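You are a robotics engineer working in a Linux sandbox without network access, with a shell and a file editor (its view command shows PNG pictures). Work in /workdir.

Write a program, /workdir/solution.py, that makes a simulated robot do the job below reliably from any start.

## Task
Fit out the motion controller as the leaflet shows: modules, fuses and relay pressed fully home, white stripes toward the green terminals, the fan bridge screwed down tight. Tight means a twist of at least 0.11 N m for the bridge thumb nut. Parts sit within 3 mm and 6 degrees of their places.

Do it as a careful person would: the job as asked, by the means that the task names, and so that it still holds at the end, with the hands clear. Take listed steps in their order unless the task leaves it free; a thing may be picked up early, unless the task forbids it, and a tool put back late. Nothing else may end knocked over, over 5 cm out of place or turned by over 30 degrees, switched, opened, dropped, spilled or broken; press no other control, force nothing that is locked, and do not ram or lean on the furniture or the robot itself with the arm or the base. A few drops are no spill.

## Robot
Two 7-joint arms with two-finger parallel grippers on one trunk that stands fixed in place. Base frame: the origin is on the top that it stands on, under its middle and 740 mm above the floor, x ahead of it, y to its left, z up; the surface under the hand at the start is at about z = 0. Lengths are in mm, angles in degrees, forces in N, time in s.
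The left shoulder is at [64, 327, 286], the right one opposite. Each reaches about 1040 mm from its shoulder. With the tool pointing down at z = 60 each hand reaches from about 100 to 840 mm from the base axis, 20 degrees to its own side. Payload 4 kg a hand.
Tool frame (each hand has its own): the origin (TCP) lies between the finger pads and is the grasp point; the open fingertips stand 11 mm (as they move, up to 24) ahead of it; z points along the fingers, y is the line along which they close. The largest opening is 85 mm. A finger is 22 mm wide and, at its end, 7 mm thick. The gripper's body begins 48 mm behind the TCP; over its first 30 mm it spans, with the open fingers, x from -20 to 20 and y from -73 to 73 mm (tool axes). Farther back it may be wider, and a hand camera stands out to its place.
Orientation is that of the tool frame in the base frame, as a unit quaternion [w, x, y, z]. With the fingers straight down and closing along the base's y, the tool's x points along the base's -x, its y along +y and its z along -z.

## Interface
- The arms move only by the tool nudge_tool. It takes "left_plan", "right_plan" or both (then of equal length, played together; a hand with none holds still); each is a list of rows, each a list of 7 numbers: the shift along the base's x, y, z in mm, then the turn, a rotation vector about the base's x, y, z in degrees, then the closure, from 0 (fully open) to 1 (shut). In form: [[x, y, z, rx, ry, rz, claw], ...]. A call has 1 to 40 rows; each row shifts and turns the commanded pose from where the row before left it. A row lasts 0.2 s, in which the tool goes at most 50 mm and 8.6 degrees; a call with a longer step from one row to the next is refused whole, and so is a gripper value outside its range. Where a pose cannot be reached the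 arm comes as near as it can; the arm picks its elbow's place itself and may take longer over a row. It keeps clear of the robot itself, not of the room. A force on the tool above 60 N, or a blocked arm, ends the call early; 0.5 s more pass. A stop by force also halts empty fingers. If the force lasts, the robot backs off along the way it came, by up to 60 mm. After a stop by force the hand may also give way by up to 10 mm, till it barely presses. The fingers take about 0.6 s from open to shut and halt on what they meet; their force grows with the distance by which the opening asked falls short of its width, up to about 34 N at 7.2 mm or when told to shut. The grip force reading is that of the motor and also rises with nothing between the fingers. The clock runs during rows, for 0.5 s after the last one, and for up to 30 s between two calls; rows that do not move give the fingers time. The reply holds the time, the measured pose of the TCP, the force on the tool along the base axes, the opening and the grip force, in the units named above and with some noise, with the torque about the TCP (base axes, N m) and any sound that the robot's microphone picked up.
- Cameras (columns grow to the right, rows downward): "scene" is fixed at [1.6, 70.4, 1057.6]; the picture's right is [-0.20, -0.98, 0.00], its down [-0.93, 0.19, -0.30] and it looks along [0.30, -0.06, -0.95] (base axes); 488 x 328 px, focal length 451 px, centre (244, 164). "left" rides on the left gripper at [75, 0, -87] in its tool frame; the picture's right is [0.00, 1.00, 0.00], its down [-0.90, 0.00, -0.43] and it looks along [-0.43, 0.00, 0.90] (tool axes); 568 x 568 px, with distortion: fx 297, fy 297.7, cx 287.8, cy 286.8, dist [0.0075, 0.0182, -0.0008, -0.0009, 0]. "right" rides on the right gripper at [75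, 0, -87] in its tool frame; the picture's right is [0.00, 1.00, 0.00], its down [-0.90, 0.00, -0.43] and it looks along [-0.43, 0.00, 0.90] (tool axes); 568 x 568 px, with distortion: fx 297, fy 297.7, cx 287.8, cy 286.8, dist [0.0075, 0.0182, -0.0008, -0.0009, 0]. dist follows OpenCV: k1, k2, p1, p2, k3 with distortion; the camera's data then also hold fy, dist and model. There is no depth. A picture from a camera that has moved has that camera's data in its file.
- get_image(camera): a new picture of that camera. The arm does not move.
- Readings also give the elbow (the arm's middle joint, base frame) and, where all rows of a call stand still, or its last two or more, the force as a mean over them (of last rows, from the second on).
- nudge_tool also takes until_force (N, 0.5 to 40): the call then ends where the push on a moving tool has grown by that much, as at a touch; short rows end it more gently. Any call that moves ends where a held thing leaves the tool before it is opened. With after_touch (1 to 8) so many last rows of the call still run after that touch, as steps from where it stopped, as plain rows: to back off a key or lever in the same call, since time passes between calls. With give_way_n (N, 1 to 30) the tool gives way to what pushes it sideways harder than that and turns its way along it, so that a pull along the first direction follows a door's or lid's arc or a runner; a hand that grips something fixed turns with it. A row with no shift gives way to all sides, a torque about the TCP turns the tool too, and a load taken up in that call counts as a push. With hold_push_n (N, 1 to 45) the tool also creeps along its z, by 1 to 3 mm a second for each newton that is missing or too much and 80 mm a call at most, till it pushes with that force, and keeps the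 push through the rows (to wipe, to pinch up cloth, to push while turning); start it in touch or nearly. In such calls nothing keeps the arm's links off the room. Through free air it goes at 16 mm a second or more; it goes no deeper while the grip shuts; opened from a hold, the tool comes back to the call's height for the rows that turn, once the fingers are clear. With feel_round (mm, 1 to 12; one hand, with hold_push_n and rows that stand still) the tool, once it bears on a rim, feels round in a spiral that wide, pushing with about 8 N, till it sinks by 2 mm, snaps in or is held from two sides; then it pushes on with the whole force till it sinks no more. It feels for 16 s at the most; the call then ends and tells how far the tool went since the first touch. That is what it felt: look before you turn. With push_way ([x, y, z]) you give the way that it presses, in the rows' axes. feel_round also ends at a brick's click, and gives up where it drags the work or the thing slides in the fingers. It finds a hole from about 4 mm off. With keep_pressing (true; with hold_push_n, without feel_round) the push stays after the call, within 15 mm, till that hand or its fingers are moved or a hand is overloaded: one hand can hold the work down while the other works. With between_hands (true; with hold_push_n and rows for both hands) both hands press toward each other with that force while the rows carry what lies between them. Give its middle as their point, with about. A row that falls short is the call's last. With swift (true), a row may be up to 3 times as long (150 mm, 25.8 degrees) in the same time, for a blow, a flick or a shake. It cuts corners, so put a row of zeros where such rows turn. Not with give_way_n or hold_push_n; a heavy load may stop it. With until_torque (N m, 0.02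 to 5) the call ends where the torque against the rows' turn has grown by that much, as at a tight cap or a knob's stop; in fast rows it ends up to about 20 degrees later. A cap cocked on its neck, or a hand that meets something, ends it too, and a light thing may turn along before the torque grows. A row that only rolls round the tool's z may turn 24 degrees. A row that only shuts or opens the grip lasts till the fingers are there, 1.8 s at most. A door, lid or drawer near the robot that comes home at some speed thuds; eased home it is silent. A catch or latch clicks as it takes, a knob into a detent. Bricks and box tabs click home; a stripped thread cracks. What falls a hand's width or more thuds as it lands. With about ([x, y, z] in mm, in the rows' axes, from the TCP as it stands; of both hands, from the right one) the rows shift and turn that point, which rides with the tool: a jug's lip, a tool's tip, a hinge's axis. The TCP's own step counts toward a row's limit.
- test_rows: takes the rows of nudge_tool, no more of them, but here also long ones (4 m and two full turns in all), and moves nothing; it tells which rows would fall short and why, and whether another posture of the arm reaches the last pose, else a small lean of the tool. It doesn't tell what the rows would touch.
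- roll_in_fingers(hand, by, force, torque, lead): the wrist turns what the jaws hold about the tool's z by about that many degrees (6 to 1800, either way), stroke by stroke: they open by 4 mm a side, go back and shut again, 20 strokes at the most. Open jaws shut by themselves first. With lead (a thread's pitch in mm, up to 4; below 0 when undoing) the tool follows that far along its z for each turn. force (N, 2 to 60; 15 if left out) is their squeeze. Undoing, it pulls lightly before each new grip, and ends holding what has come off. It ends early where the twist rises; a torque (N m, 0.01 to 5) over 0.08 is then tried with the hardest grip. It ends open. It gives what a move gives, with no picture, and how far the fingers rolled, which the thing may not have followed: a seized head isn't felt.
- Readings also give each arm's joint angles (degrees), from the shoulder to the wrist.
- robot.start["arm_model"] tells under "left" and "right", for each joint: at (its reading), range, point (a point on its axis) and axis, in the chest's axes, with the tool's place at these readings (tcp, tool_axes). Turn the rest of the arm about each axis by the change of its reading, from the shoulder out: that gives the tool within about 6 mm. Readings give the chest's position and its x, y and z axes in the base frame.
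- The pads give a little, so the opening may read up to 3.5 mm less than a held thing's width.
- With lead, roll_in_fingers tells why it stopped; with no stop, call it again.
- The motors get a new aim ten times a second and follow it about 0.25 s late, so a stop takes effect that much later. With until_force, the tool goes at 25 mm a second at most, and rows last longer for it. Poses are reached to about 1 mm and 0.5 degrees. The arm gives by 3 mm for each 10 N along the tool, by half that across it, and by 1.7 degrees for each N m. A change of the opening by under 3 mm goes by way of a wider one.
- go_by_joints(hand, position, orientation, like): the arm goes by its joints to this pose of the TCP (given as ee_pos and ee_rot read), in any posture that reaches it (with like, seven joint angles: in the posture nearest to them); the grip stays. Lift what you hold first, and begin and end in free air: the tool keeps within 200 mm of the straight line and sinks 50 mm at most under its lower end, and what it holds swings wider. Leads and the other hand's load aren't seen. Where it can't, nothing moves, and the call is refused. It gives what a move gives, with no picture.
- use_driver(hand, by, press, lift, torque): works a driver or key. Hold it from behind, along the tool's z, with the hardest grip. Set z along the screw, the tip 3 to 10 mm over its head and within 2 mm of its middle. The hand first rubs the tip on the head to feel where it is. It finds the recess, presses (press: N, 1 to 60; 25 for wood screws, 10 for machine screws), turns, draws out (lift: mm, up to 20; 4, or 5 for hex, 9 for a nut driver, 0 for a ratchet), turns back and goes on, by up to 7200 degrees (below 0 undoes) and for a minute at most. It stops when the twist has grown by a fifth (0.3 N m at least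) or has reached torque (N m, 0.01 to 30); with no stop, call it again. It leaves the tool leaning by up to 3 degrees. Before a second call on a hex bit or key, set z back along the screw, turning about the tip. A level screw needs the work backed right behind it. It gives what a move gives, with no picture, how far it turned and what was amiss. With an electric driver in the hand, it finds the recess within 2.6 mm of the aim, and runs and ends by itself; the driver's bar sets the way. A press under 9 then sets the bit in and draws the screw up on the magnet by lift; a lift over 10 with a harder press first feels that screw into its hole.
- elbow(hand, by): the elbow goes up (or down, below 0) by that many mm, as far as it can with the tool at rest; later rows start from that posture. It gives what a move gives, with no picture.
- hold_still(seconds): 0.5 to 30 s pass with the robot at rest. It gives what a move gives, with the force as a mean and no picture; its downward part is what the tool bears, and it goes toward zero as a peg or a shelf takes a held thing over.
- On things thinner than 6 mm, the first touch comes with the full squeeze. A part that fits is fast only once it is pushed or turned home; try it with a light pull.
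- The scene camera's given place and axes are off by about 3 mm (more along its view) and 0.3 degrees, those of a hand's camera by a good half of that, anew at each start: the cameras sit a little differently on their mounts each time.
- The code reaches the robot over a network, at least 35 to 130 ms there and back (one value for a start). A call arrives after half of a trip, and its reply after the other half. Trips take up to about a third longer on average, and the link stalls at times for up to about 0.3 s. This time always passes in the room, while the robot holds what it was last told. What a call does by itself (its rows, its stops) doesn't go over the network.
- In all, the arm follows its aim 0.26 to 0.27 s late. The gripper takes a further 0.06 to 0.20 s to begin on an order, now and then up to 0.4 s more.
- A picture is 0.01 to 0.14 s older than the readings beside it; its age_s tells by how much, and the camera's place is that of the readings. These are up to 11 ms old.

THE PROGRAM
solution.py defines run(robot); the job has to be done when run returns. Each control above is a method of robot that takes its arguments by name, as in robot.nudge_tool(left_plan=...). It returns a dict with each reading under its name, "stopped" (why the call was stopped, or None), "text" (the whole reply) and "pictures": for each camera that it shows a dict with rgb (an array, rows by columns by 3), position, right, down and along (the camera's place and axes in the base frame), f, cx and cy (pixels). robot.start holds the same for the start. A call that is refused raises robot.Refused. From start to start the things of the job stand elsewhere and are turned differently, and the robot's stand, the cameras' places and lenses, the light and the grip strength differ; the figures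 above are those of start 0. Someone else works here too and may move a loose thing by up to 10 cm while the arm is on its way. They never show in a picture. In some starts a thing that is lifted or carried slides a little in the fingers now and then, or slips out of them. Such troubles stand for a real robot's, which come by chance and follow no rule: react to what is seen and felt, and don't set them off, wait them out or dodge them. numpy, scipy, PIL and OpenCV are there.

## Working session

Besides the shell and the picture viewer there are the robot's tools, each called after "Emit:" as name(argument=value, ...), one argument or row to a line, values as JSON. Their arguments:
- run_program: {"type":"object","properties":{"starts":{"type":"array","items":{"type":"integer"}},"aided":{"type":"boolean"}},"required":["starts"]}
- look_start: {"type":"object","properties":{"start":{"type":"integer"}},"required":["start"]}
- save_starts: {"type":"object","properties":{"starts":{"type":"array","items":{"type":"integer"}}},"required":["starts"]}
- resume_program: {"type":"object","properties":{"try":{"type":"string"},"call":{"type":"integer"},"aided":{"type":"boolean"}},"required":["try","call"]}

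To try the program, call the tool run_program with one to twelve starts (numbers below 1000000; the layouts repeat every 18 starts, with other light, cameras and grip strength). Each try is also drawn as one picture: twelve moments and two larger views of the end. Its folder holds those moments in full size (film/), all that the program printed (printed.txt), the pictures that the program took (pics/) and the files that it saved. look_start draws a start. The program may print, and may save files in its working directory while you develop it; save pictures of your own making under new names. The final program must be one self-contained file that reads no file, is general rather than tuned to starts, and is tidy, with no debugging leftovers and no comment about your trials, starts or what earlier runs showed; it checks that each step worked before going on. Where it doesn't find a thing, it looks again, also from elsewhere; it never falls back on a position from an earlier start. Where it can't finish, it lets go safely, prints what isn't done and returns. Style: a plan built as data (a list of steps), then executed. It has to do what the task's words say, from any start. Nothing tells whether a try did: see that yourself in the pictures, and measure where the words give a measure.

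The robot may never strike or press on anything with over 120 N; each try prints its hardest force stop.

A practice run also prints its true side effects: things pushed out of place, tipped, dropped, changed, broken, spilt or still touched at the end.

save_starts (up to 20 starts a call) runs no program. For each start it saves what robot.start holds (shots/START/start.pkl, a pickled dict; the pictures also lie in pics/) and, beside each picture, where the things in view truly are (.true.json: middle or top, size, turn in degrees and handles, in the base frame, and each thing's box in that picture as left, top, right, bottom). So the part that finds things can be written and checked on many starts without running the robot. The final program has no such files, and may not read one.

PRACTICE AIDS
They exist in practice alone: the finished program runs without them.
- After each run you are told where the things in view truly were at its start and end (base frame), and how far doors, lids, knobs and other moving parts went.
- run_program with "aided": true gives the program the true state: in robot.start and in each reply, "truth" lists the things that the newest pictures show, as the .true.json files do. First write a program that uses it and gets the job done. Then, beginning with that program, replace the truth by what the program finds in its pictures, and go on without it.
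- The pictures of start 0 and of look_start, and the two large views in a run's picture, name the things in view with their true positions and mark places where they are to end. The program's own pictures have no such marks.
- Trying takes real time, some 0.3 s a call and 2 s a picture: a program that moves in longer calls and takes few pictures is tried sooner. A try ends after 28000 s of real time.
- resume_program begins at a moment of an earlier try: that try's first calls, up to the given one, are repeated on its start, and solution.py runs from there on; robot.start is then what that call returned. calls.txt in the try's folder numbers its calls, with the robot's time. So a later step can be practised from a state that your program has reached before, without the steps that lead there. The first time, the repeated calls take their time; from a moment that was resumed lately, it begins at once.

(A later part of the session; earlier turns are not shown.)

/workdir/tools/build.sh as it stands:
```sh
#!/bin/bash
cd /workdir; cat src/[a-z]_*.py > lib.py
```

```bash
cd /workdir && sed -n 800,930p runs/038_start36006/calls.txt | tr '\n' ';'; echo; ls runs/038_start36006/pics | grep png | sort -n | tail -70 | tr '\n' ' '; cat tools/dev.sh
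```

```text
800 1509.2 s nudge_tool;801 1511.8 s nudge_tool;802 1513.0 s nudge_tool;803 1514.4 s nudge_tool;804 1517.4 s hold_still;805 1518.8 s nudge_tool;806 1518.9 s test_rows;807 1519.9 s nudge_tool;808 1522.4 s go_by_joints;809 1522.5 s test_rows;810 1524.5 s nudge_tool;811 1526.1 s nudge_tool;812 1526.1 s get_image;813 1527.5 s nudge_tool;814 1529.0 s nudge_tool;815 1546.7 s nudge_tool;816 1547.7 s nudge_tool;817 1610.1 s roll_in_fingers;818 1680.8 s roll_in_fingers;819 1719.7 s roll_in_fingers;820 1721.0 s nudge_tool;821 1722.8 s nudge_tool;822 1724.1 s nudge_tool;823 1724.2 s get_image;824 1725.8 s test_rows;825 1727.6 s nudge_tool;826 1728.3 s go_by_joints;827 1728.4 s get_image;828 1728.7 s test_rows;829 1732.2 s nudge_tool;830 1733.0 s go_by_joints;831 1733.1 s get_image;832 1733.3 s test_rows;833 1738.3 s nudge_tool;834 1739.1 s go_by_joints;835 1739.2 s get_image;836 1741.4 s nudge_tool;837 1752.6 s go_by_joints;838 1752.6 s get_image;839 1754.1 s nudge_tool;840 1755.2 s nudge_tool;841 1757.8 s nudge_tool;842 1759.0 s nudge_tool;843 1760.0 s nudge_tool;844 1761.0 s nudge_tool;845 1762.5 s nudge_tool;846 1764.3 s nudge_tool;847 1765.6 s nudge_tool;848 1765.8 s test_rows;849 1768.2 s nudge_tool;850 1769.1 s go_by_joints;851 1769.2 s get_image;852 1769.4 s test_rows;853 1772.2 s nudge_tool;854 1773.0 s go_by_joints;855 1773.1 s get_image;856 1774.2 s nudge_tool;857 1782.3 s go_by_joints;858 1782.4 s get_image;859 1784.9 s nudge_tool;860 1787.4 s go_by_joints;861 1787.5 s get_image;862 1788.9 s nudge_tool;863 1790.1 s nudge_tool;864 1792.7 s nudge_tool;865 1793.8 s nudge_tool;866 1795.0 s nudge_tool;867 1795.9 s nudge_tool;868 1797.5 s nudge_tool;869 1799.3 s nudge_tool;870 1800.9 s nudge_tool;871 1801.1 s test_rows;872 1802.9 s nudge_tool;873 1803.7 s go_by_joints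;874 1803.8 s get_image;875 1804.0 s test_rows;876 1809.0 s nudge_tool;877 1809.8 s go_by_joints;878 1809.9 s get_image;879 1810.1 s test_rows;880 1812.9 s nudge_tool;881 1813.7 s go_by_joints;882 1813.8 s get_image;883 1815.5 s test_rows;884 1817.3 s nudge_tool;885 1818.1 s go_by_joints;886 1818.2 s get_image;887 1819.4 s nudge_tool;888 1820.6 s nudge_tool;889 1823.2 s nudge_tool;890 1824.3 s nudge_tool;891 1825.4 s nudge_tool;892 1826.3 s nudge_tool;893 1827.3 s nudge_tool;894 1829.1 s nudge_tool;895 1830.5 s nudge_tool;896 1834.8 s go_by_joints;897 1834.8 s get_image;898 1834.9 s test_rows;899 1837.3 s nudge_tool;900 1838.2 s go_by_joints;901 1838.2 s get_image;902 1838.4 s test_rows;903 1841.2 s nudge_tool;904 1842.0 s go_by_joints;905 1842.0 s get_image;906 1842.1 s test_rows;907 1845.7 s nudge_tool;908 1846.5 s go_by_joints;909 1846.6 s get_image;910 1846.7 s test_rows;911 1849.1 s nudge_tool;912 1849.9 s go_by_joints;913 1849.9 s get_image;914 1850.1 s test_rows;915 1858.6 s nudge_tool;916 1860.2 s nudge_tool;917 1861.3 s go_by_joints;918 1861.3 s get_image;919 1861.5 s test_rows;920 1864.5 s nudge_tool;921 1865.3 s go_by_joints;922 1879.8 s go_by_joints;923 1879.8 s get_image;924 1880.0 s test_rows;925 1882.3 s nudge_tool;926 1883.2 s go_by_joints;927 1883.2 s get_image;928 1883.4 s test_rows;929 1885.9 s nudge_tool;930 1886.7 s go_by_joints;
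664_right.png 668_right.png 672_right.png 676_right.png 683_left.png 694_left.png 700_left.png 707_right.png 711_right.png 715_right.png 717_right.png 728_right.png 737_right.png 741_right.png 745_right.png 749_right.png 753_right.png 772_right.png 776_right.png 780_right.png 784_right.png 795_right.png 806_right.png 810_right.png 815_right.png 819_right.png 823_right.png 841_right.png 845_right.png 849_right.png 856_left.png 873_left.png 886_left.png 890_left.png 894_left.png 898_left.png 901_left.png 914_left.png 918_left.png 921_left.png 924_left.png 937_left.png 941_left.png 946_left.png 950_left.png 961_left.png 965_left.png 969_left.png 973_left.png 977_left.png 982_left.png 987_right.png 991_right.png 995_right.png 999_right.png 1003_right.png 1008_right.png 1011_right.png 1014_right.png 1018_right.png 1022_right.png 1029_left.png 1033_left.png 1037_left.png 1041_left.png 1045_left.png 1049_left.png 1053_left.png 1057_left.png 1068_left.png #!/bin/bash
cd /workdir; bash tools/build.sh; cat lib.py tools/hooks.py > solution.py; cp solution.py devlib.py
```

```bash
cd /workdir && python3 - <<'E'
import cv2,numpy as np
d='runs/038_start36006/pics/'
ims=[]
for n in ['873_left','886_left','890_left','894_left','898_left','901_left']:
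    im=cv2.imread(d+n+'.png'); im=np.uint8(255*(im/255)**0.7); cv2.putText(im,n,(4,18),0,0.6,(0,255,255),2); ims.append(im)
cv2.imwrite('tmp/m.png',np.vstack([np.hstack(ims[:3]),np.hstack(ims[3:])]))
E
cat tools/hooks.py; cat tools/build.sh; ls tmp | head -100; cat src/h_hands.py
```

```text
# ================================================================ DEV HOOKS
LIMIT_MIN, STEPS, DROPS = eval(open('/workdir/tmp/dev.txt').read())
import os, pickle, time, traceback, resource
np.set_printoptions(suppress=True, linewidth=200, precision=1)
_N = {'red driver module':'red driver','purple driver module':'purple driver','processor module':'processor','radio module':'radio','brass spacer':'spacer','bridge thumb nut':'thumb nut','motion controller':'controller'}
class D: n = 0; t = 0; truth = None; looks = []; f = None; joints = {}; a = q = 0; t0 = time.time(); limit = LIMIT_MIN * 60
def log(*a):
    if D.f is None: D.f = open('log.txt', 'w')
    print(f'{D.n:4d} {D.t:6.0f}', *a, file=D.f, flush=True)
class Proxy:
    def __init__(s, r): s.r = r; s.start = r.start; s.Refused = r.Refused
    def __getattr__(s, name):
        def f(**kw):
            if time.time() - D.t0 > D.limit + 120: raise Timeout
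            try: rep = getattr(s.r, name)(**kw)
            except s.r.Refused as e:
                log('REFUSED', name, str(e)[:150], np.array(kw.get('position', 0)), np.array(kw.get('like', 0)), 'from', D.joints.get(kw.get('hand'))); raise
            if name == 'test_rows': D.n += 1; 'short' in rep['text'] and log('short', rep['text'][-150:]); return rep
            D.n += 1; dt = rep.get('time_s', D.t) - D.t; D.t += dt
            if name == 'get_image': D.truth = rep.get('truth'); return rep
            h = kw.get('hand') or ('left' if 'left_plan' in kw else 'right')
            if name == 'hold_still': log('   . weigh', rep['left_mean force'][2], rep['right_mean force'][2]); return rep
            if kw.get('until_force') == 24: log('   . both', [(rep[k + '_ee_pos'], rep[k + '_wrist_force']) for k in HANDS])
            D.joints[h] = np.array(rep[h + '_joint angles'])
            extra = [l[:70] for l in rep['text'].split('\n') if not l.startswith(('left_', 'right_', 'chest', 'time_s', 'left j', 'right j', 'truth'))]
            opts = {k: v for k, v in kw.items() if k in ('until_force', 'hold_push_n', 'feel_round', 'by')}
            log('   .', name[:5], h[0], opts or '', np.array(rep[h + '_ee_pos']), 'F', np.array(rep[h + '_wrist_force']), 'w', rep[h + '_width'], extra or '', f'{dt:.0f}s' if name[0] == 'g' else '')
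            return rep
        return f
def versus(kind, T):
    c = carry(T, kind.shape.centre); yaw = np.degrees(np.arctan2(T[1, 0], T[0, 0])); s = f'{c} T{angle(T[:3, 2], Z):.0f} yaw{yaw:.0f}'
    ts = [t for t in D.truth or [] if _N.get(t['name'], t['name']) == kind.name]
    if ts:
        t = min(ts, key=lambda t: np.linalg.norm(c - t['centre'])); s += f" | err {c - t['centre']} true T{t.get('tilt')} yaw{t.get('yaw')}"
    return s
def wrap(owner, name, after=None, before=None):
    old = owner[name] if isinstance(owner, dict) else getattr(owner, name)
    def new(*a, **k):
        t0 = time.process_time(); b = before(*a, **k) if before else None
        try: r = old(*a, **k)
        except Failed as e: log('FAIL in', name, ':', e); raise
        if after: after(r, time.process_time() - t0, b, *a, **k)
        return r
    owner.__setitem__(name, new) if isinstance(owner, dict) else setattr(owner, name, new)
def _look(v, dt, b, hand):
    D.looks.append(dict(n=D.n, hand=hand.name, tool=v.tool, width=hand.width, truth=D.truth)); v.n = D.n
    with open('looks.pkl', 'ab') as f: pickle.dump(D.looks[-1], f)
wrap(Hand, 'look', _look)
wrap(globals(), 'locate', lambda T, dt, b, views, kind, T0, *a: log('locate', kind.name, f'q{D.q:.1f} a{D.a:.2f}', 'NONE near ' + versus(kind, T0) if T is None else versus(kind, T), f'{dt:.0f}s'))
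wrap(globals(), 'agreement', lambda m, *a: setattr(D, 'a', m))
wrap(globals(), 'present', None, lambda *a: setattr(D, 'a', 0))
def _tl(T): return round(angle(T[:3, 2], -Z))
wrap(Router, 'first_leg', lambda g, dt, b, r, n: log('NO LEG') if g is None else log('leg', g.hand.name, 'last' if g.last else f'to {g.target[:3, 3]}', f'c{g.cost:.0f}+{g.whole_cost - g.cost:.0f} tilts {_tl(g.start @ g.grasp)},{_tl(g.target @ g.grasp)} w{g.widths[0]:.0f}-{g.widths[1]:.0f} o{g.opening:.1f}', 'grasp', g.grasp[:3, 3], f'{dt:.0f}s'))
wrap(Fitter, 'look_in_hand', lambda v, dt, b, s, h: log('in hand', offset_from(h.inside, b, carry(b, h.thing.kind.shape.centre)), versus(h.thing.kind, h.pose)), lambda s, h: h.inside.copy())
wrap(Scout, 'seen_at', lambda T, dt, b, s, v, th, T0, sp: log('seen', th.kind.name, None if T is None else offset_from(T, T0, carry(T0, th.kind.shape.centre)), f'q{D.q:.1f} a{D.a:.2f}'))
wrap(Scout, 'follow_board', lambda r, dt, b, s, v: log('board', offset_from(s.world.board.pose, b, b[:3, 3])[[0, 1, 5]], f'a{D.a:.2f}'), lambda s, v: s.world.board.pose)
wrap(globals(), 'judge', lambda m, *a: setattr(D, 'q', m.quality))
wrap(Hold, 'lower', lambda r, dt, b, h, T, touch: log('lowered', (inv(T) @ h.pose)[:3, 3]))
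wrap(Fitter, 'withdraw', None, lambda s, leg: log('release', (inv(leg.target) @ leg.hand.tool @ inv(leg.grasp))[:3, 3]))
def _late(*a):
    if time.time() - D.t0 > D.limit: raise Timeout
wrap(Scout, 'survey', None, _late)
wrap(Scout, 'survey', lambda r, dt, b, s, p: log('survey', f'{dt:.0f}s', s.driver_colours, [(t.kind.name, t.centre.round()[:2].tolist()) for t in s.world.things if not t.fitted], [h.camera.blur for h in s.hands]))
wrap(Hand, 'detour', lambda r, dt, b, h, *a: log('detour', h.joints, f'{dt:.0f}s'))
_nudge, _dice = Hand.nudge, np.random.default_rng()
def _dropping(s, rows, aim=None, **o):
    if s.claw == 1 and len(rows) > 3 and not any(o.values()) and _dice.random() < DROPS * len(rows) / 30:
        k = _dice.integers(2, len(rows)); plan = s.plan(rows[:k]); plan[s.name + '_plan'][-1][6] = 0.3; log('INJECTED DROP')
        s.call(s.robot.nudge_tool, None, **plan); s.turn_joints(s.tool, s.joints); raise Failed('it slipped out of the fingers (injected)')
    return _nudge(s, rows, aim, **o)
Hand.nudge = _dropping
wrap(Hand, 'glide', lambda r, dt, b, h, c, room, load, way: log('glide', bool(r), way, np.array(gap(h.tool, c[0])), h.joints))
wrap(Hand, 'swing', lambda r, dt, b, h, *a: r and log('swing', 'LOADED' * (h.claw == 1), h.joints))
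class Timeout(Exception): pass
def snapshot(s, step):
    w = s.world
    pickle.dump(dict(n=D.n, t=D.t, step=str(step), index=make_plan(s.driver_colours).index(step), colours=s.driver_colours, surveys=s.surveys, table={k: np.packbits(v) for k, v in vars(w.table).items()},
        things=[(t.kind.name, t.pose, t.driven, t.fitted, t.mishaps, [(h.name, T) for h, T in t.misses]) for t in w.things],
        hands=[(h.camera.mount, h.camera.gain, h.camera.blur, h.aim, h.claw, h.parked, h.joints, h.tool) for h in s.hands]), open(f'state{D.n}.pkl', 'wb'))
    log('=====', step, resource.getrusage(0).ru_maxrss // 1024, 'MB', f'real {time.time() - D.t0:.0f} cpu {time.process_time():.0f}')
    if time.time() - D.t0 > D.limit: raise Timeout
wrap(Fitter, 'advance', None, snapshot)
def restore(s, path):
    S = pickle.load(open(path, 'rb')); table = Table.__new__(Table)
    for k, v in S['table'].items(): setattr(table, k, np.unpackbits(v)[:GRID[..., 0].size].reshape(GRID.shape[:2]) > 0)
    s.world, s.driver_colours, s.surveys = World(table), S['colours'], S['surveys']; hs = {h.name: h for h in s.hands}
    s.world.things = [Thing(KINDS[n], T, d, f, False, *k, misses=[(hs[h], P) for h, P in m]) for n, T, d, f, *k, m in S['things']]
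    for h, v in zip(s.hands, S['hands']): h.camera.mount, h.camera.gain, h.camera.blur, h.aim, h.claw, h.parked, h.joints, h.tool = v
    D.n, D.t = S['n'], S['t']; return S['index']
_run = run
def run(robot):
    robot = Proxy(robot)
    try:
        if 'arm_model' in robot.start and len(robot.start['pictures']) == 3 and robot.start.get('time_s', 1) == 0:
            pickle.dump({k: v for k, v in robot.start.items() if k != 'pictures'} | dict(pictures={h: dict(robot.start['pictures'][h], rgb=np.zeros((568, 568, 0))) for h in HANDS}), open('start.pkl', 'wb'))
            if STEPS is None: return _run(robot)
            fitter = Fitter(robot); first_survey(fitter); plan = make_plan(fitter.driver_colours)
            for k in STEPS:
                if not execute(fitter, plan[k]): break
                print('Fitted', plan[k])
            if os.path.exists('/workdir/tmp/exp.py'): exec(open('/workdir/tmp/exp.py').read(), globals() | dict(fitter=fitter, plan=plan))
            return
        folder, n, count = open('/workdir/tmp/resume.txt').read().split()[:3]
        first = pickle.load(open(f'/workdir/runs/{folder}/start.pkl', 'rb')); pickle.dump(first, open('start.pkl', 'wb'))
        robot.start = first | robot.start | dict(pictures=first['pictures']); fitter = Fitter(robot)
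        k = restore(fitter, f'/workdir/runs/{folder}/state{n}.pkl')
        for step in make_plan(fitter.driver_colours)[k:k + int(count)]:
            if not execute(fitter, step): break
            print('Fitted', step)
    except Timeout: print('dev time limit')
    except Exception: log(traceback.format_exc()); raise
#!/bin/bash
cd /workdir; cat src/[a-z]_*.py > lib.py
a.txt
b.txt
boards.py
cal.pkl
collect.py
dev.txt
e1.py
e2.py
e3.py
e4.py
e5.py
e50.py
e51.py
e52.py
e80.py
e81.py
e82.py
e83.py
e84.py
e85.py
ed.py
equiv.py
exact0.pkl
exact10.pkl
exact12.pkl
exact13.pkl
exact16.pkl
exact17.pkl
exact2.pkl
exact3.pkl
exact4.pkl
exact5.pkl
exact6.pkl
exact9.pkl
exp_bridge.py
fblue.png
found0.pkl
found10.pkl
found12.pkl
found13.pkl
found16.pkl
found17.pkl
found2.pkl
found3.pkl
found4.pkl
found5.pkl
found6.pkl
found9.pkl
fyellow.png
glides.pkl
lib_old.py
m.png
m2.png
m3.png
mem.sh
mont.py
new.txt
nuts.py
o1
o1.txt
o2
o2.txt
o78a.txt
o78b.txt
o79.txt
old.txt
others.py
poses86.pkl
prof.out
px0.pkl
px1.pkl
ra.pkl
rb.pkl
resume.txt
resurvey.py
rig0.py
rig1.py
src_017
src_020
src_030
src_033
src_034
src_037
src_v0
src_v1
state86.pkl
t1.py
t10.py
t11.py
t12.py
t13.py
t14.py
t15.py
t16.py
t17.py
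t18.py
t19.py
t2.py
t20.py
t21.py


# ---------------------------------------------------------------- the hands

STILL, MOST_ROWS = [0.0] * 6, 40
RANDOM = np.random.default_rng(0)


def upright_at(place):
    """Courses that end at a place with the fingers down."""
    return [(0, [shift(*place) @ turn(Z, yaw) @ DOWN]) for yaw in range(0, 360, 30)]


class Hand:
    """One arm with its gripper and camera: its latest readings and its moves."""

    def __init__(self, robot, name):
        self.robot, self.name, self.side = robot, name, 1 if name == "left" else -1
        self.arm = Arm(robot.start["arm_model"][name], robot.start["chest position"])
        self.camera = Camera(robot.start["pictures"][name])
        self.claw, self.parked, self.stopped, self.sounds = 0.0, False, None, set()
        self.park = np.array([200, 600 * self.side, 390])
        self.read(robot.start)
        self.aim = self.tool

    def read(self, reply):
        w, *xyz = reply[self.name + "_ee_rot"]
        self.tool = pose(reply[self.name + "_ee_pos"], Rotation.from_quat([*xyz, w]).as_matrix())
        self.joints, self.width = np.array(reply[self.name + "_joint angles"]), reply[self.name + "_width"]

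    def call(self, control, aim=None, may_stop=False, **arguments):
        """Gives an order after which the tool is to be at aim, or wherever it comes to. Returns the reply."""
        try:
            reply = control(**{name: value for name, value in arguments.items() if value is not None})
        except self.robot.Refused as refusal:
            raise Refused(refusal) from refusal
        self.read(reply)
        self.stopped = reply["stopped"]
        self.sounds |= {sound for sound in ("snap", "pop") if sound in reply["text"]}
        self.aim = self.tool if self.stopped or aim is None else aim
        if self.stopped and "left the tool" in self.stopped:
            raise Failed("it slipped out of the fingers")
        if self.stopped and not may_stop:
            raise Failed(self.stopped)
        return reply

    def plan(self, rows):
        return {self.name + "_plan": [[*map(float, row), self.claw] for row in rows]}

    def nudge(self, rows, aim=None, **options):
        self.call(self.robot.nudge_tool, aim, any(options.values()), **self.plan(rows), **options)

    def rows_through(self, poses, step, twist=8.4):
        """Rows that take the tool straight from pose to pose, none of them longer than the step and the twist."""
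        rows = []
        for start, end in zip([self.aim, *poses], poses):
            row = np.r_[end[:3, 3] - start[:3, 3], rotvec(end[:3, :3] @ start[:3, :3].T)]
            count = int(max(np.linalg.norm(row[:3]) / step, np.linalg.norm(row[3:]) / twist)) + 1
            rows += [row / count] * count
        return rows

    def move(self, *poses, step=48, touch=None):
        """Goes straight through the poses, by so much a row. With touch, it ends where it meets that force."""
        rows = self.rows_through(poses, step)
        for first in range(0, len(rows), MOST_ROWS - 1):
            self.nudge(rows[first:first + MOST_ROWS - 1] + [STILL], poses[-1], until_force=touch)
            if self.stopped:
                break

    def in_reach(self, poses):
        """Whether the robot could take the tool straight through the poses."""
        try:
            return "fall short" not in self.robot.test_rows(**self.plan(self.rows_through(poses, 2000, 180)))["text"]
        except self.robot.Refused:
            return False

    def set_opening(self, opening):
        """Takes effect with the next rows."""
        self.claw = float(np.clip(1 - opening / FULL_OPENING, 0, 1))

    def grip(self, opening):
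        self.set_opening(opening)
        self.nudge([STILL], self.aim)

    def push_down(self, force, rows=7, **options):
        self.nudge([STILL] * rows, hold_push_n=force, push_way=[0, 0, -1], **options)

    def weigh(self):
        return -self.call(self.robot.hold_still, self.aim, seconds=2.5)[self.name + "_mean force"][2]

    def roll(self, degrees, lead, torque):
        """Screws what the fingers hold onward and leaves them open. Tells how far, and whether the torque came."""
        reply = self.call(self.robot.roll_in_fingers, may_stop=True,
                          hand=self.name, by=degrees, lead=lead, force=15, torque=torque)
        self.set_opening(self.width)
        return abs(reply["fingers rolled"]), "torque asked for" in reply["text"]

    def look(self):
        rgb = self.robot.get_image(camera=self.name)["pictures"][self.name]["rgb"]
        return View(self.camera, rgb, self.tool).behind([(hand_shape(self.width), self.tool)])

    def shapes(self):
        """Gripper, wrist and forearm, each as (shape, pose)."""
        axes, ends = self.arm.links(self.joints[None])
        return [(hand_shape(self.width), self.tool), (WRIST, self.tool), (FOREARM, pose(ends[0, 2], axes[0, 3]))]

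    def strain(self, course):
        """The least strain of a course; infinite if it comes near to where the other hand is parked."""
        ends = carry(course[-1], [(0, 0, 0), (0, 0, -self.arm.hand)])
        other = self.park * (1, -1, 1) + [(0, 0, 0), (0, 0, self.arm.hand)]
        free = np.linalg.norm(ends[:, None] - other, axis=2).min() > 260
        return self.arm.course(course)[1].min(initial=np.inf) if free else np.inf

    def clear_between(self, start, end, room, load):
        """Whether arm and hand stay clear of things, and near the straight line, between two postures."""
        postures = np.linspace(start, end, 20)
        path, apart = self.arm.tools(postures), self.arm.apart(self.arm.links(postures)[1])
        places = np.array(path)[:, :3, 3]
        stray = np.linalg.norm(places[:, None] - np.linspace(places[0], places[-1]), axis=2).min(1).max()
        sag = places[[0, -1], 2].min() - places[:, 2].min()
        if stray > 190 or sag > 45 or apart.min() < min(40, *apart[[0, -1]] - 5):
            return False
        least = np.minimum(np.minimum(room.headrooms(path[0], load), room.headrooms(path[-1], load)) - 3, 20)
        return all(np.all(room.headrooms(T, load) > least) for T in path)

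    def turn_joints(self, T, posture):
        """Goes to a pose by the joints; tells whether the robot took the order."""
        x, y, z, w = Rotation.from_matrix(T[:3, :3]).as_quat()
        try:
            self.call(self.robot.go_by_joints, T, hand=self.name, position=T[:3, 3].tolist(), orientation=[w, x, y, z],
                      like=posture.tolist())
        except Refused:
            return False
        return True

    def swing(self, course, room, load, posture):
        """Goes to the start of a course by the joints, if that way is clear."""
        lack = 45 - room.headroom(self.aim, load)
        if lack > 3:
            self.move(shift(z=min(lack, 100)) @ self.aim)
        return self.clear_between(self.joints, posture, room, load) and self.turn_joints(course[0], posture)

    def glide(self, course, room, load, long_way):
        """Goes to the start of a course on a straight line, low over what is in between, if all of it is in reach."""
        line = arc(self.aim, course[0], long_way)
        lifts = room.lifts(line, load)
        path = [shift(z=lift) @ T for lift, T in zip(lifts, line)]
        ahead = [path[0], *every(4, path), *course]
        now, worst = (self.arm.follow(self.joints[None], poses)[1].item() for poses in ([], ahead))
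        if lifts.max() > 200 or worst > max(now + 5, BEYOND) or not self.in_reach([path[0], *every(9, path), *course]):
            return False
        self.move(path[0], *every(3, path), course[0])
        if self.claw == 1 and np.all(np.less(gap(self.tool, course[0]), (5, 3))):
            return True
        return self.turn_joints(course[0], self.joints) or np.all(np.less(gap(self.tool, course[0]), (3, 2)))

    def detour(self, courses, room, load):
        """Goes to some posture from which the joints' way to one of the courses is clear."""
        postures = [posture for _, _, posture in self.swings(courses)[:12:2]]
        for spread, posture in itertools.product(np.linspace(0.3, 2, 60), postures):
            via = (self.joints + posture) / 2 + RANDOM.normal(0, spread, 7) * (20, 20, 10, 20, 10, 10, 10)
            T = self.arm.tools(via[None])[0]
            fit = self.arm.follow(via[None], [])[1] < 60 and 50 < room.headroom(T, load) < 300 and self.strain([T]) < 60
            if fit and all(self.clear_between(*ends, room, load) for ends in ((self.joints, via), (via, posture))):
                if self.turn_joints(T, via):
                    return

    def swings(self, courses):
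        """The best (cost, course, posture). A load is rather glided than swung."""
        extra = 200 if self.claw == 1 else 15
        ways = [(cost + strain + 0.15 * np.abs(posture - self.joints).max() + extra, course, posture)
                for cost, course in courses for posture, strain in zip(*self.arm.course(course))]
        return sorted(ways, key=lambda way: way[0])[:40]

    def glides(self, courses):
        """The best (cost, course, long way)."""
        ways = []
        for (cost, course), long_way in itertools.product(courses, (False, True)):
            line = arc(self.aim, course[0], long_way)
            joints, on_the_way = self.arm.follow(self.joints[None], every(6, line))
            strain = max(0.6 * on_the_way.item(), self.arm.follow(joints, course)[1].item())
            ways.append((cost + strain + 0.15 * len(line), course, long_way))
        return sorted(ways, key=lambda way: way[0])[:8]

    def go_at_once(self, courses, room, load):
        """Takes the best way that is open. Returns its course, or None."""
        ways = [(*way, self.swing) for way in self.swings(courses)]
        ways += [(*way, self.glide) for way in self.glides(courses)]
        ways.sort(key=lambda way: way[0])
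        return next((course for _, course, how, go in ways if go(course, room, load, how)), None)

    def travel(self, courses, room, load=NO_LOAD):
        """Goes to the start of the best of the (cost, poses), in a posture that suits all its poses. Returns these."""
        self.parked = False
        for attempt in range(5):
            if attempt % 2:
                self.detour(courses, room, load)
            elif attempt:
                self.go_at_once(upright_at((380, 150 * self.side, 220) + RANDOM.uniform(-40, 40, 3)), room, load)
            course = self.go_at_once(courses, room, load)
            if course:
                return course
        raise Failed("the arm found no way there")
```

View /workdir/tmp/m.png

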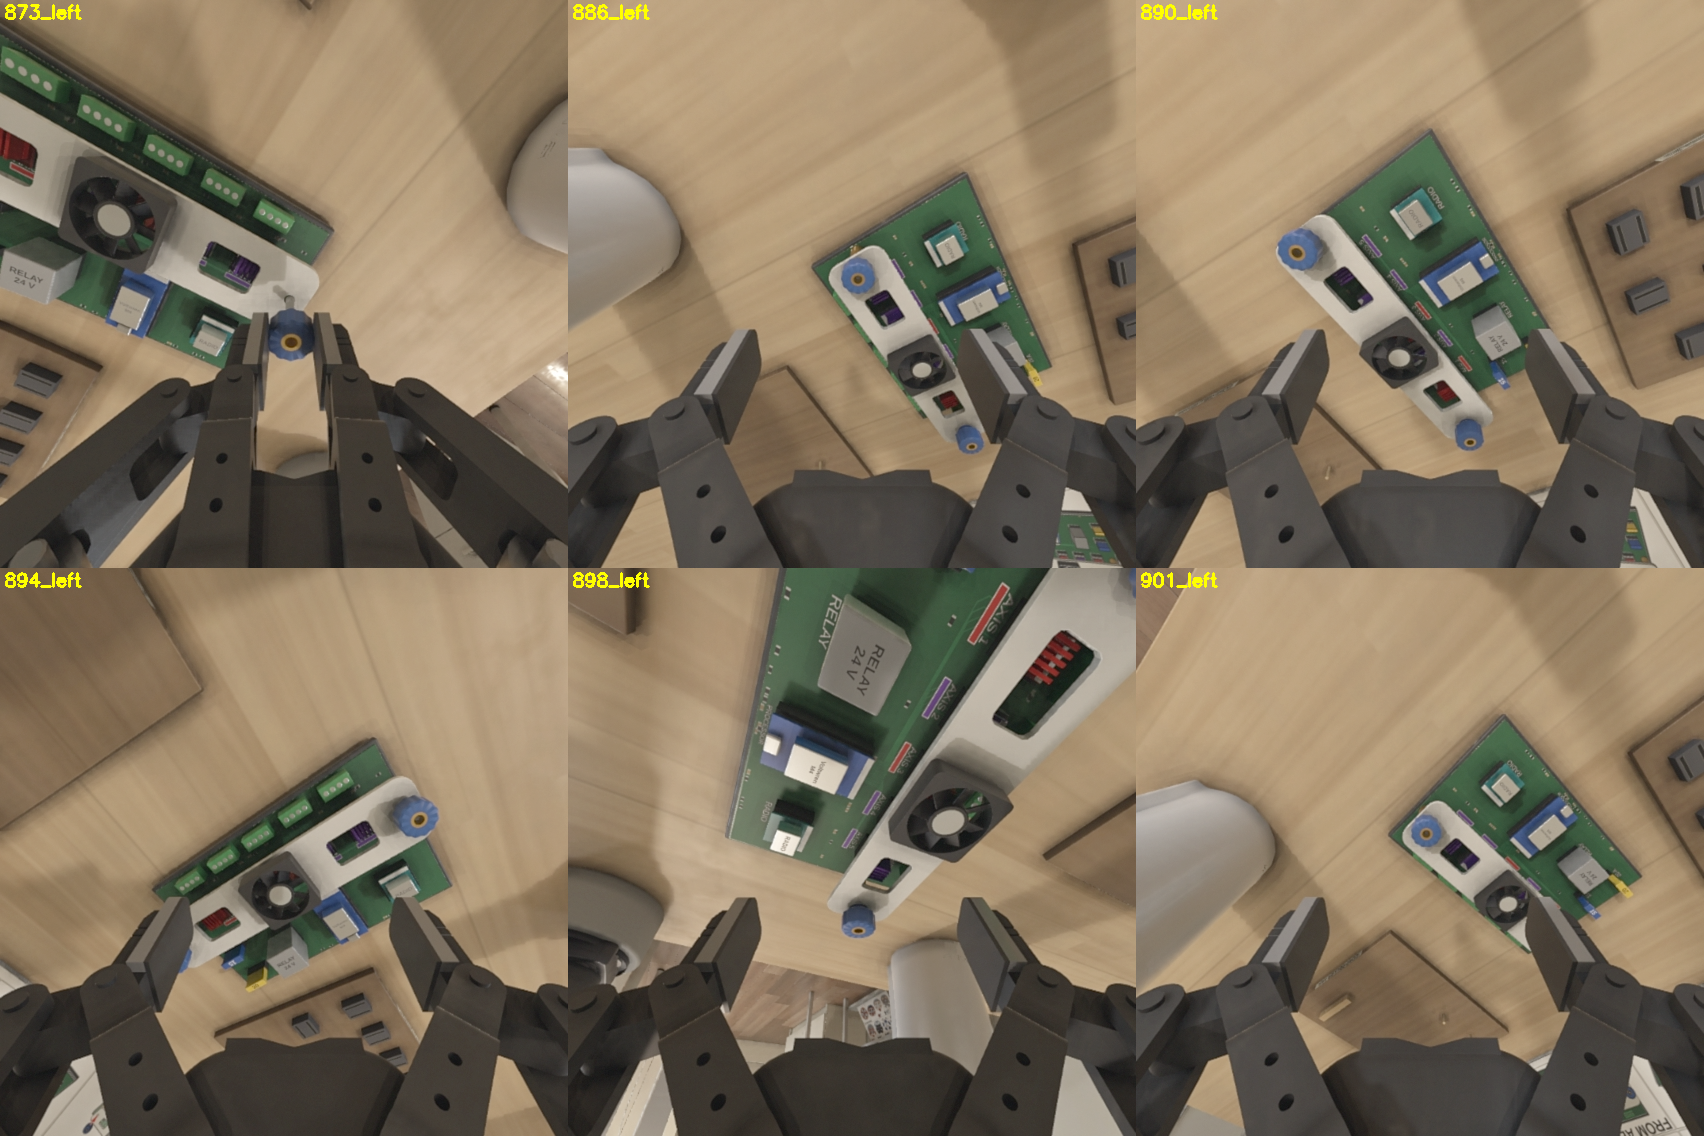

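```bash
cd /workdir && sed -n '/^class Camera/,/^def /p' src/d_vision.py | head -110; grep -n "^def \|^class " src/d_vision.py src/e_finding.py; sed -n '/^def calibrate/,/^def judge_blur/p' lib.py; sed -n '/^def refine/,/^def mismatches/p' lib.py | head -70; sed -n '/^def agreement/,/^$/p' lib.py
```

```text
class Camera:
    """A hand's camera: its lens, its place on the tool, its colour cast and its blur."""

    def __init__(self, picture):
        self.focal = np.array([picture["f"], picture.get("fy", picture["f"])])
        self.middle = np.array([picture["cx"], picture["cy"]])
        self.distortion = np.array(picture.get("dist", np.zeros(5)), float)
        self.size = picture["rgb"].shape[:2]
        matrix = np.array([[self.focal[0], 0, self.middle[0]], [0, self.focal[1], self.middle[1]], [0, 0, 1]])
        grid = np.indices(self.size)[::-1].reshape(2, -1).T.astype(np.float32)
        flat = cv2.undistortPoints(grid[:, None], matrix, self.distortion).reshape(*self.size, 2)
        self.rays = np.dstack([flat, np.ones(self.size, np.float32)])
        self.mount, self.gain, self.blur = MOUNT.copy(), np.full(3, 1 / 255), 0.8

    def balance(self, pictures):
        """Sets the gain so that the commonest colour, the table's, comes out as WOOD."""
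        pixels = np.vstack([rgb[:self.size[0] // 2:4, ::4].reshape(-1, 3) for rgb in pictures]) + 1.0
        pixels = pixels[(pixels[:, 0] > 1.1 * pixels[:, 2]) & (pixels[:, 0] > pixels[:, 1]) & (pixels[:, 1] > 40)]
        pixels = pixels[pixels[:, 1] > np.percentile(pixels[:, 1], 40)]
        self.gain = WOOD / np.median(pixels, 0)

    def project(self, points):
        flat = points[..., :2] / np.maximum(points[..., 2:], 1)
        x, y = np.clip(flat[..., 0], -2, 2), np.clip(flat[..., 1], -2, 2)
        k1, k2, p1, p2, k3 = self.distortion.tolist()
        r2 = np.minimum(x * x + y * y, 2)
        radial = 1 + r2 * (k1 + r2 * (k2 + r2 * k3))
        bend = np.stack([2 * p1 * x * y + p2 * (r2 + 2 * x * x), p1 * (r2 + 2 * y * y) + 2 * p2 * x * y], -1)
        return (flat * radial[..., None] + bend) * self.focal.astype(flat.dtype) + self.middle.astype(flat.dtype)


class View:
    """A picture with the pose of the tool that took it, and the nearness of whatever blocks the sight in it."""

    def __init__(self, camera, rgb, tool):
        self.camera, self.rgb, self.tool, self.whole = camera, rgb, tool, (0, 0, *camera.size[::-1])
        self.hidden = np.zeros(camera.size, np.float16)

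    def behind(self, blockers):
        """The same view with these (shape, pose) blocking the sight as well."""
        view = copy.copy(self)
        view.hidden = self.hidden.copy()
        for shape, T in blockers:
            window = self.window(carry(T, shape.corners), 2, 1)
            if window:
                nearness = cv2.dilate(self.draw(shape, T, window, 1)[1], np.ones((3, 3), np.uint8))
                np.maximum(cut(view.hidden, window), nearness, out=cut(view.hidden, window))
        return view

    @property
    def eye(self):
        return self.tool @ self.camera.mount

    def project(self, points):
        return self.camera.project(carry(inv(self.eye), points))

    def sees(self, points, border=0):
        points = carry(inv(self.eye), points)
        pixels = np.rint(self.camera.project(points)).astype(int)
        inside = np.clip(pixels, border, np.array(self.camera.size[::-1]) - 1 - border)
        free = self.hidden[inside[..., 1], inside[..., 0]] * points[..., 2] < 1
        return (inside == pixels).all(-1) & (points[..., 2] > 20) & free

    def window(self, points, margin, nearest=20):
        """Left, top, right and bottom of the part of the picture round the points, or None."""
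        pixels = self.project(points)
        low = np.maximum(np.floor(pixels.min(0)) - margin, 0).astype(int)
        high = np.minimum(np.ceil(pixels.max(0)) + margin + 1, self.camera.size[::-1]).astype(int)
        ahead = carry(inv(self.eye), points)[:, 2].min() > nearest
        return (*low, *high) if ahead and np.all(high - low > margin + 4) else None

    def crop(self, window):
        return (cut(self.rgb, window) * self.camera.gain).astype(np.float32)

    def draw(self, shape, T, window, fine):
        """Faces of a shape, drawn so many times finer than the pixels, and their nearness at the pixels."""
        local = inv(T) @ self.eye
        points = carry(inv(local), shape.corners)
        size = ((window[3] - window[1]) * fine, (window[2] - window[0]) * fine)
        if points[:, 2].min() < 1:
            return np.zeros(size, np.uint16), np.zeros((size[0] // fine, size[1] // fine), np.float32)
        faces = shape.draw(local[:3, 3], (self.camera.project(points) - window[:2] + 0.5) * fine - 0.5, size)
        rays = cut(self.camera.rays, window) @ local[:3, :3].T
        return faces, shape.nearness(local[:3, 3], rays, faces[fine // 2::fine, fine // 2::fine])


def cut(image, window):
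src/d_vision.py:8:class Camera:
src/d_vision.py:39:class View:
src/d_vision.py:94:def cut(image, window):
src/d_vision.py:98:def smooth(image, sigma):
src/d_vision.py:102:def fill_in(image, known):
src/d_vision.py:109:class Sketch:
src/d_vision.py:180:def nudged(T, about, step):
src/d_vision.py:184:def offset_from(T, reference, about):
src/d_vision.py:195:def refine(views, shapes, T, spread=LOOSE, frame=np.eye(4), softens=(2, 2, 1.2, 1.2, 0.6, 0.6, 0.6), strict=False):
src/d_vision.py:213:def skew(v):
src/d_vision.py:217:def calibration_step(views, cameras, shapes, T, soften):
src/d_vision.py:238:def calibrate(views, shapes, T):
src/d_vision.py:253:def judge_blur(views, shapes, T):
src/e_finding.py:10:def cell_of(point):
src/e_finding.py:14:def tones(rgb):
src/e_finding.py:20:def likeness(tone, paint):
src/e_finding.py:30:class Evidence:
src/e_finding.py:82:def paint_maps(views, paints, known):
src/e_finding.py:97:def morph(mask, operation, size):
src/e_finding.py:102:def footprint(shape, T, margin):
src/e_finding.py:107:class Table:
src/e_finding.py:140:def peaks(field, kind, count):
src/e_finding.py:151:class Match:
src/e_finding.py:168:def evidence_round(views, kind, place, known, limit=4):
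src/e_finding.py:183:def judge(evidences, kind, T):
src/e_finding.py:191:def search(evidences, kind, place, floor, tries, keep):
src/e_finding.py:222:def turns_between(kind, first, second):
src/e_finding.py:232:def taken(place, known):
src/e_finding.py:237:def find(views, wanted, known, chance_for):
src/e_finding.py:257:def mismatches(views, shape, poses):
src/e_finding.py:272:def agreement(views, shapes, T):
src/e_finding.py:285:def present(evidences, kind, T):
src/e_finding.py:291:def glitter(views, T):
src/e_finding.py:304:def facing(views, kind, T):
src/e_finding.py:317:def locate_flat(views, kind, T, known):
src/e_finding.py:325:def locate(views, kind, believed, known, ground, floor):
src/e_finding.py:369:def bar_colour(views, bar, T):
def calibrate(views, shapes, T):
    """Fits the board's pose on the table together with the mounts of the cameras that took the views."""
    cameras = list(dict.fromkeys(view.camera for view in views))
    for soften, momentum in ((3.5, 0.65), (2, 0.45), (1.2, 0.2), (0.6, 0.2)):
        steps = 0
        for _ in range(25):
            steps = momentum * steps + 1.3 * calibration_step(views, cameras, shapes, T, soften)
            T = nudged(T, T[:3, 3], steps[0] * (1, 1, 1, 0, 0, 1))
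            for camera, step in zip(cameras, steps[1:]):
                camera.mount = nudged(camera.mount, camera.mount[:3, 3], step)
            if np.abs(steps * (1, 1, 1, 3, 3, 3)).max() < 0.06 + 0.04 * soften:
                break
    return T


def judge_blur(views, shapes, T):
def refine(views, shapes, T, spread=LOOSE, frame=np.eye(4), softens=(2, 2, 1.2, 1.2, 0.6, 0.6, 0.6), strict=False):
    """Fits the shapes' common pose to the views. Spread is the doubt about T along and about the frame's axes."""
    start, axes = T, np.kron(np.eye(2), frame[:3, :3])
    prior = axes @ np.diag(np.asarray(spread, float) ** -2) @ axes.T
    centre = np.mean([shape.centre for shape in shapes], 0)
    for soften in softens:
        about = carry(T, centre)
        H, g = prior.copy(), -prior @ offset_from(T, start, carry(start, centre))
        for view, shape in itertools.product(views, shapes):
            sketch = Sketch(view, shape, T, soften)
            if sketch.window:
                more = sketch.equations(about, strict)
                H, g = H + more[0], g + more[1]
        step = np.linalg.solve(H, g)
        T = nudged(T, about, 1.2 * step / max(1, np.linalg.norm(step / (3, 3, 3, 10, 10, 10))))
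    return T


def skew(v):
    return np.cross(np.eye(3), v)


def calibration_step(views, cameras, shapes, T, soften):
    """The small shifts and turns of the board, and of each camera on its mount, that fit the views better."""
    spread = np.r_[(20, 20, 0.3, 0.01, 0.01, 20), np.tile((2, 2, 2, 0.4, 0.4, 0.4), len(cameras))]
    about, H = T[:3, 3], np.diag(spread ** -2.0)
    mounts = [offset_from(camera.mount, MOUNT, MOUNT[:3, 3]) for camera in cameras]
    g = -H @ np.concatenate([(0, 0, T[2, 3], 0, 0, 0), *mounts])
    for view in views:
        link, axes, k = np.zeros((6, len(spread))), view.tool[:3, :3], 6 + 6 * cameras.index(view.camera)
        link[:, :6] = np.eye(6)
        lever = np.radians(1) * skew(about - view.eye[:3, 3])
        link[:, k:k + 6] = -np.block([[axes, -lever @ axes], [np.zeros((3, 3)), axes]])
        A, b = np.zeros((6, 6)), np.zeros(6)
        for sketch in (Sketch(view, shape, T, soften) for shape in shapes):
            if sketch.window:
                more = sketch.equations(about)
                A, b = A + more[0], b + more[1]
        doubt = np.linalg.inv(np.eye(6) + A @ np.diag(np.square((0.1, 0.1, 0.1, 0.04, 0.04, 0.04))))
        H, g = H + link.T @ doubt @ A @ link, g + link.T @ doubt @ b
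    return np.linalg.solve(H, g).reshape(-1, 6)


def calibrate(views, shapes, T):
    """Fits the board's pose on the table together with the mounts of the cameras that took the views."""
    cameras = list(dict.fromkeys(view.camera for view in views))
    for soften, momentum in ((3.5, 0.65), (2, 0.45), (1.2, 0.2), (0.6, 0.2)):
        steps = 0
        for _ in range(25):
            steps = momentum * steps + 1.3 * calibration_step(views, cameras, shapes, T, soften)
            T = nudged(T, T[:3, 3], steps[0] * (1, 1, 1, 0, 0, 1))
            for camera, step in zip(cameras, steps[1:]):
                camera.mount = nudged(camera.mount, camera.mount[:3, 3], step)
            if np.abs(steps * (1, 1, 1, 3, 3, 3)).max() < 0.06 + 0.04 * soften:
                break
    return T


def judge_blur(views, shapes, T):
    """Sets each camera's blur to the one with which the shapes match best."""
    for camera in dict.fromkeys(view.camera for view in views):
        errors = {}
        for camera.blur in (0.4, 0.7, 1.0, 1.4, 1.9):
            sketches = [Sketch(view, shape, T, window=view.window(carry(T, shape.corners), 8))
                        for view in views if view.camera is camera for shape in shapes]
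            errors[camera.blur] = sum(np.sum(np.abs(s.colour(strict=True)).sum(2) * s.free)
                                      for s in sketches if s.window)
        camera.blur = min(errors, key=errors.get)


def agreement(views, shapes, T):
    """How well the edges of the drawn shapes agree with those in the views, from 0 to 1."""
    sums = np.zeros(3)
    for sketch in (Sketch(view, shape, T, 0.8) for view in views for shape in shapes):
        if sketch.window:
            sketch.colour(strict=True)
            mask = (sketch.free * (sketch.inside > 0.05))[..., None]
            seen, drawn = (np.dstack(np.gradient(np.sqrt(np.abs(image)), axis=(0, 1))) * mask
                           for image in (sketch.image, sketch.drawn))
            sums += np.sum(seen * drawn), np.sum(seen ** 2), np.sum(drawn ** 2)
    return sums[0] / (np.sqrt(sums[1] * sums[2]) + 1e-3)
```

```bash
cd /workdir && cat tmp/resurvey.py; cat runs/038_start36006/pics/886_left.json; ls runs/038_start36006/pics | grep png | sort -n | head -30 | tr '\n' ' '
```

```text
exec(open('tools/replay.py').read())
import json
JIT=float(os.environ.get('JIT',0))
def pure(run, start):
    r=R(); r.start=pickle.load(open(start,'rb')); f=Fitter(r); hs={h.name:h for h in f.hands}
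    pics=[p for p in sorted(glob.glob(f'runs/{run}/pics/*.png'),key=lambda p:int(os.path.basename(p).split('_')[0])) if not os.path.basename(p).startswith('000')]
    for h in hs.values():
        j=json.load(open(f'runs/{run}/pics/000_{h.name}.json')); h.camera=Camera(dict(j,rgb=np.zeros((568,568,3)))); h.given=inv(h.tool)@pose(j['position'],np.array([j['right'],j['down'],j['along']]).T)
    def view(p):
        j=json.load(open(p[:-4]+'.json')); h=p.split('_')[-1][:-4]
        tool=pose(j['position'],np.array([j['right'],j['down'],j['along']]).T)@inv(hs[h].given)@shift(*devlib.RANDOM.normal(0,0.08,3)*JIT)@turn(devlib.RANDOM.normal(0,0.05,3)*JIT+1e-9)
        return View(hs[h].camera,cv2.imread(p)[...,::-1].copy(),tool).behind([(hand_shape(85),tool)])
    queue=list(pics)
    def look_from(hand,choices):
        out=[]
        while queue and len(out)<len(choices) and hand.name in os.path.basename(queue[0]): out.append(view(queue.pop(0)))
        return out
    f.look_from=look_from
    return f,queue,view
{"position": [98.1, -135.5, 228.7], "right": [0.4622, 0.8867, -0.0132], "down": [0.802, -0.4116, 0.433], "along": [0.3784, -0.2107, -0.9013], "f": 297.0, "cx": 287.8, "cy": 286.8, "fy": 297.7, "dist": [0.0075, 0.0182, -0.0008, -0.0009, 0], "model": "radial", "age_s": 0.041}000_left.png 000_right.png 000_scene.png 006_left.png 010_left.png 015_left.png 019_left.png 024_left.png 030_left.png 039_right.png 043_right.png 048_right.png 053_right.png 057_right.png 062_right.png 065_right.png 068_right.png 072_right.png 077_right.png 086_left.png 090_left.png 095_left.png 099_left.png 104_left.png 108_left.png 113_left.png 121_right.png 142_right.png 146_right.png 150_right.png 
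```

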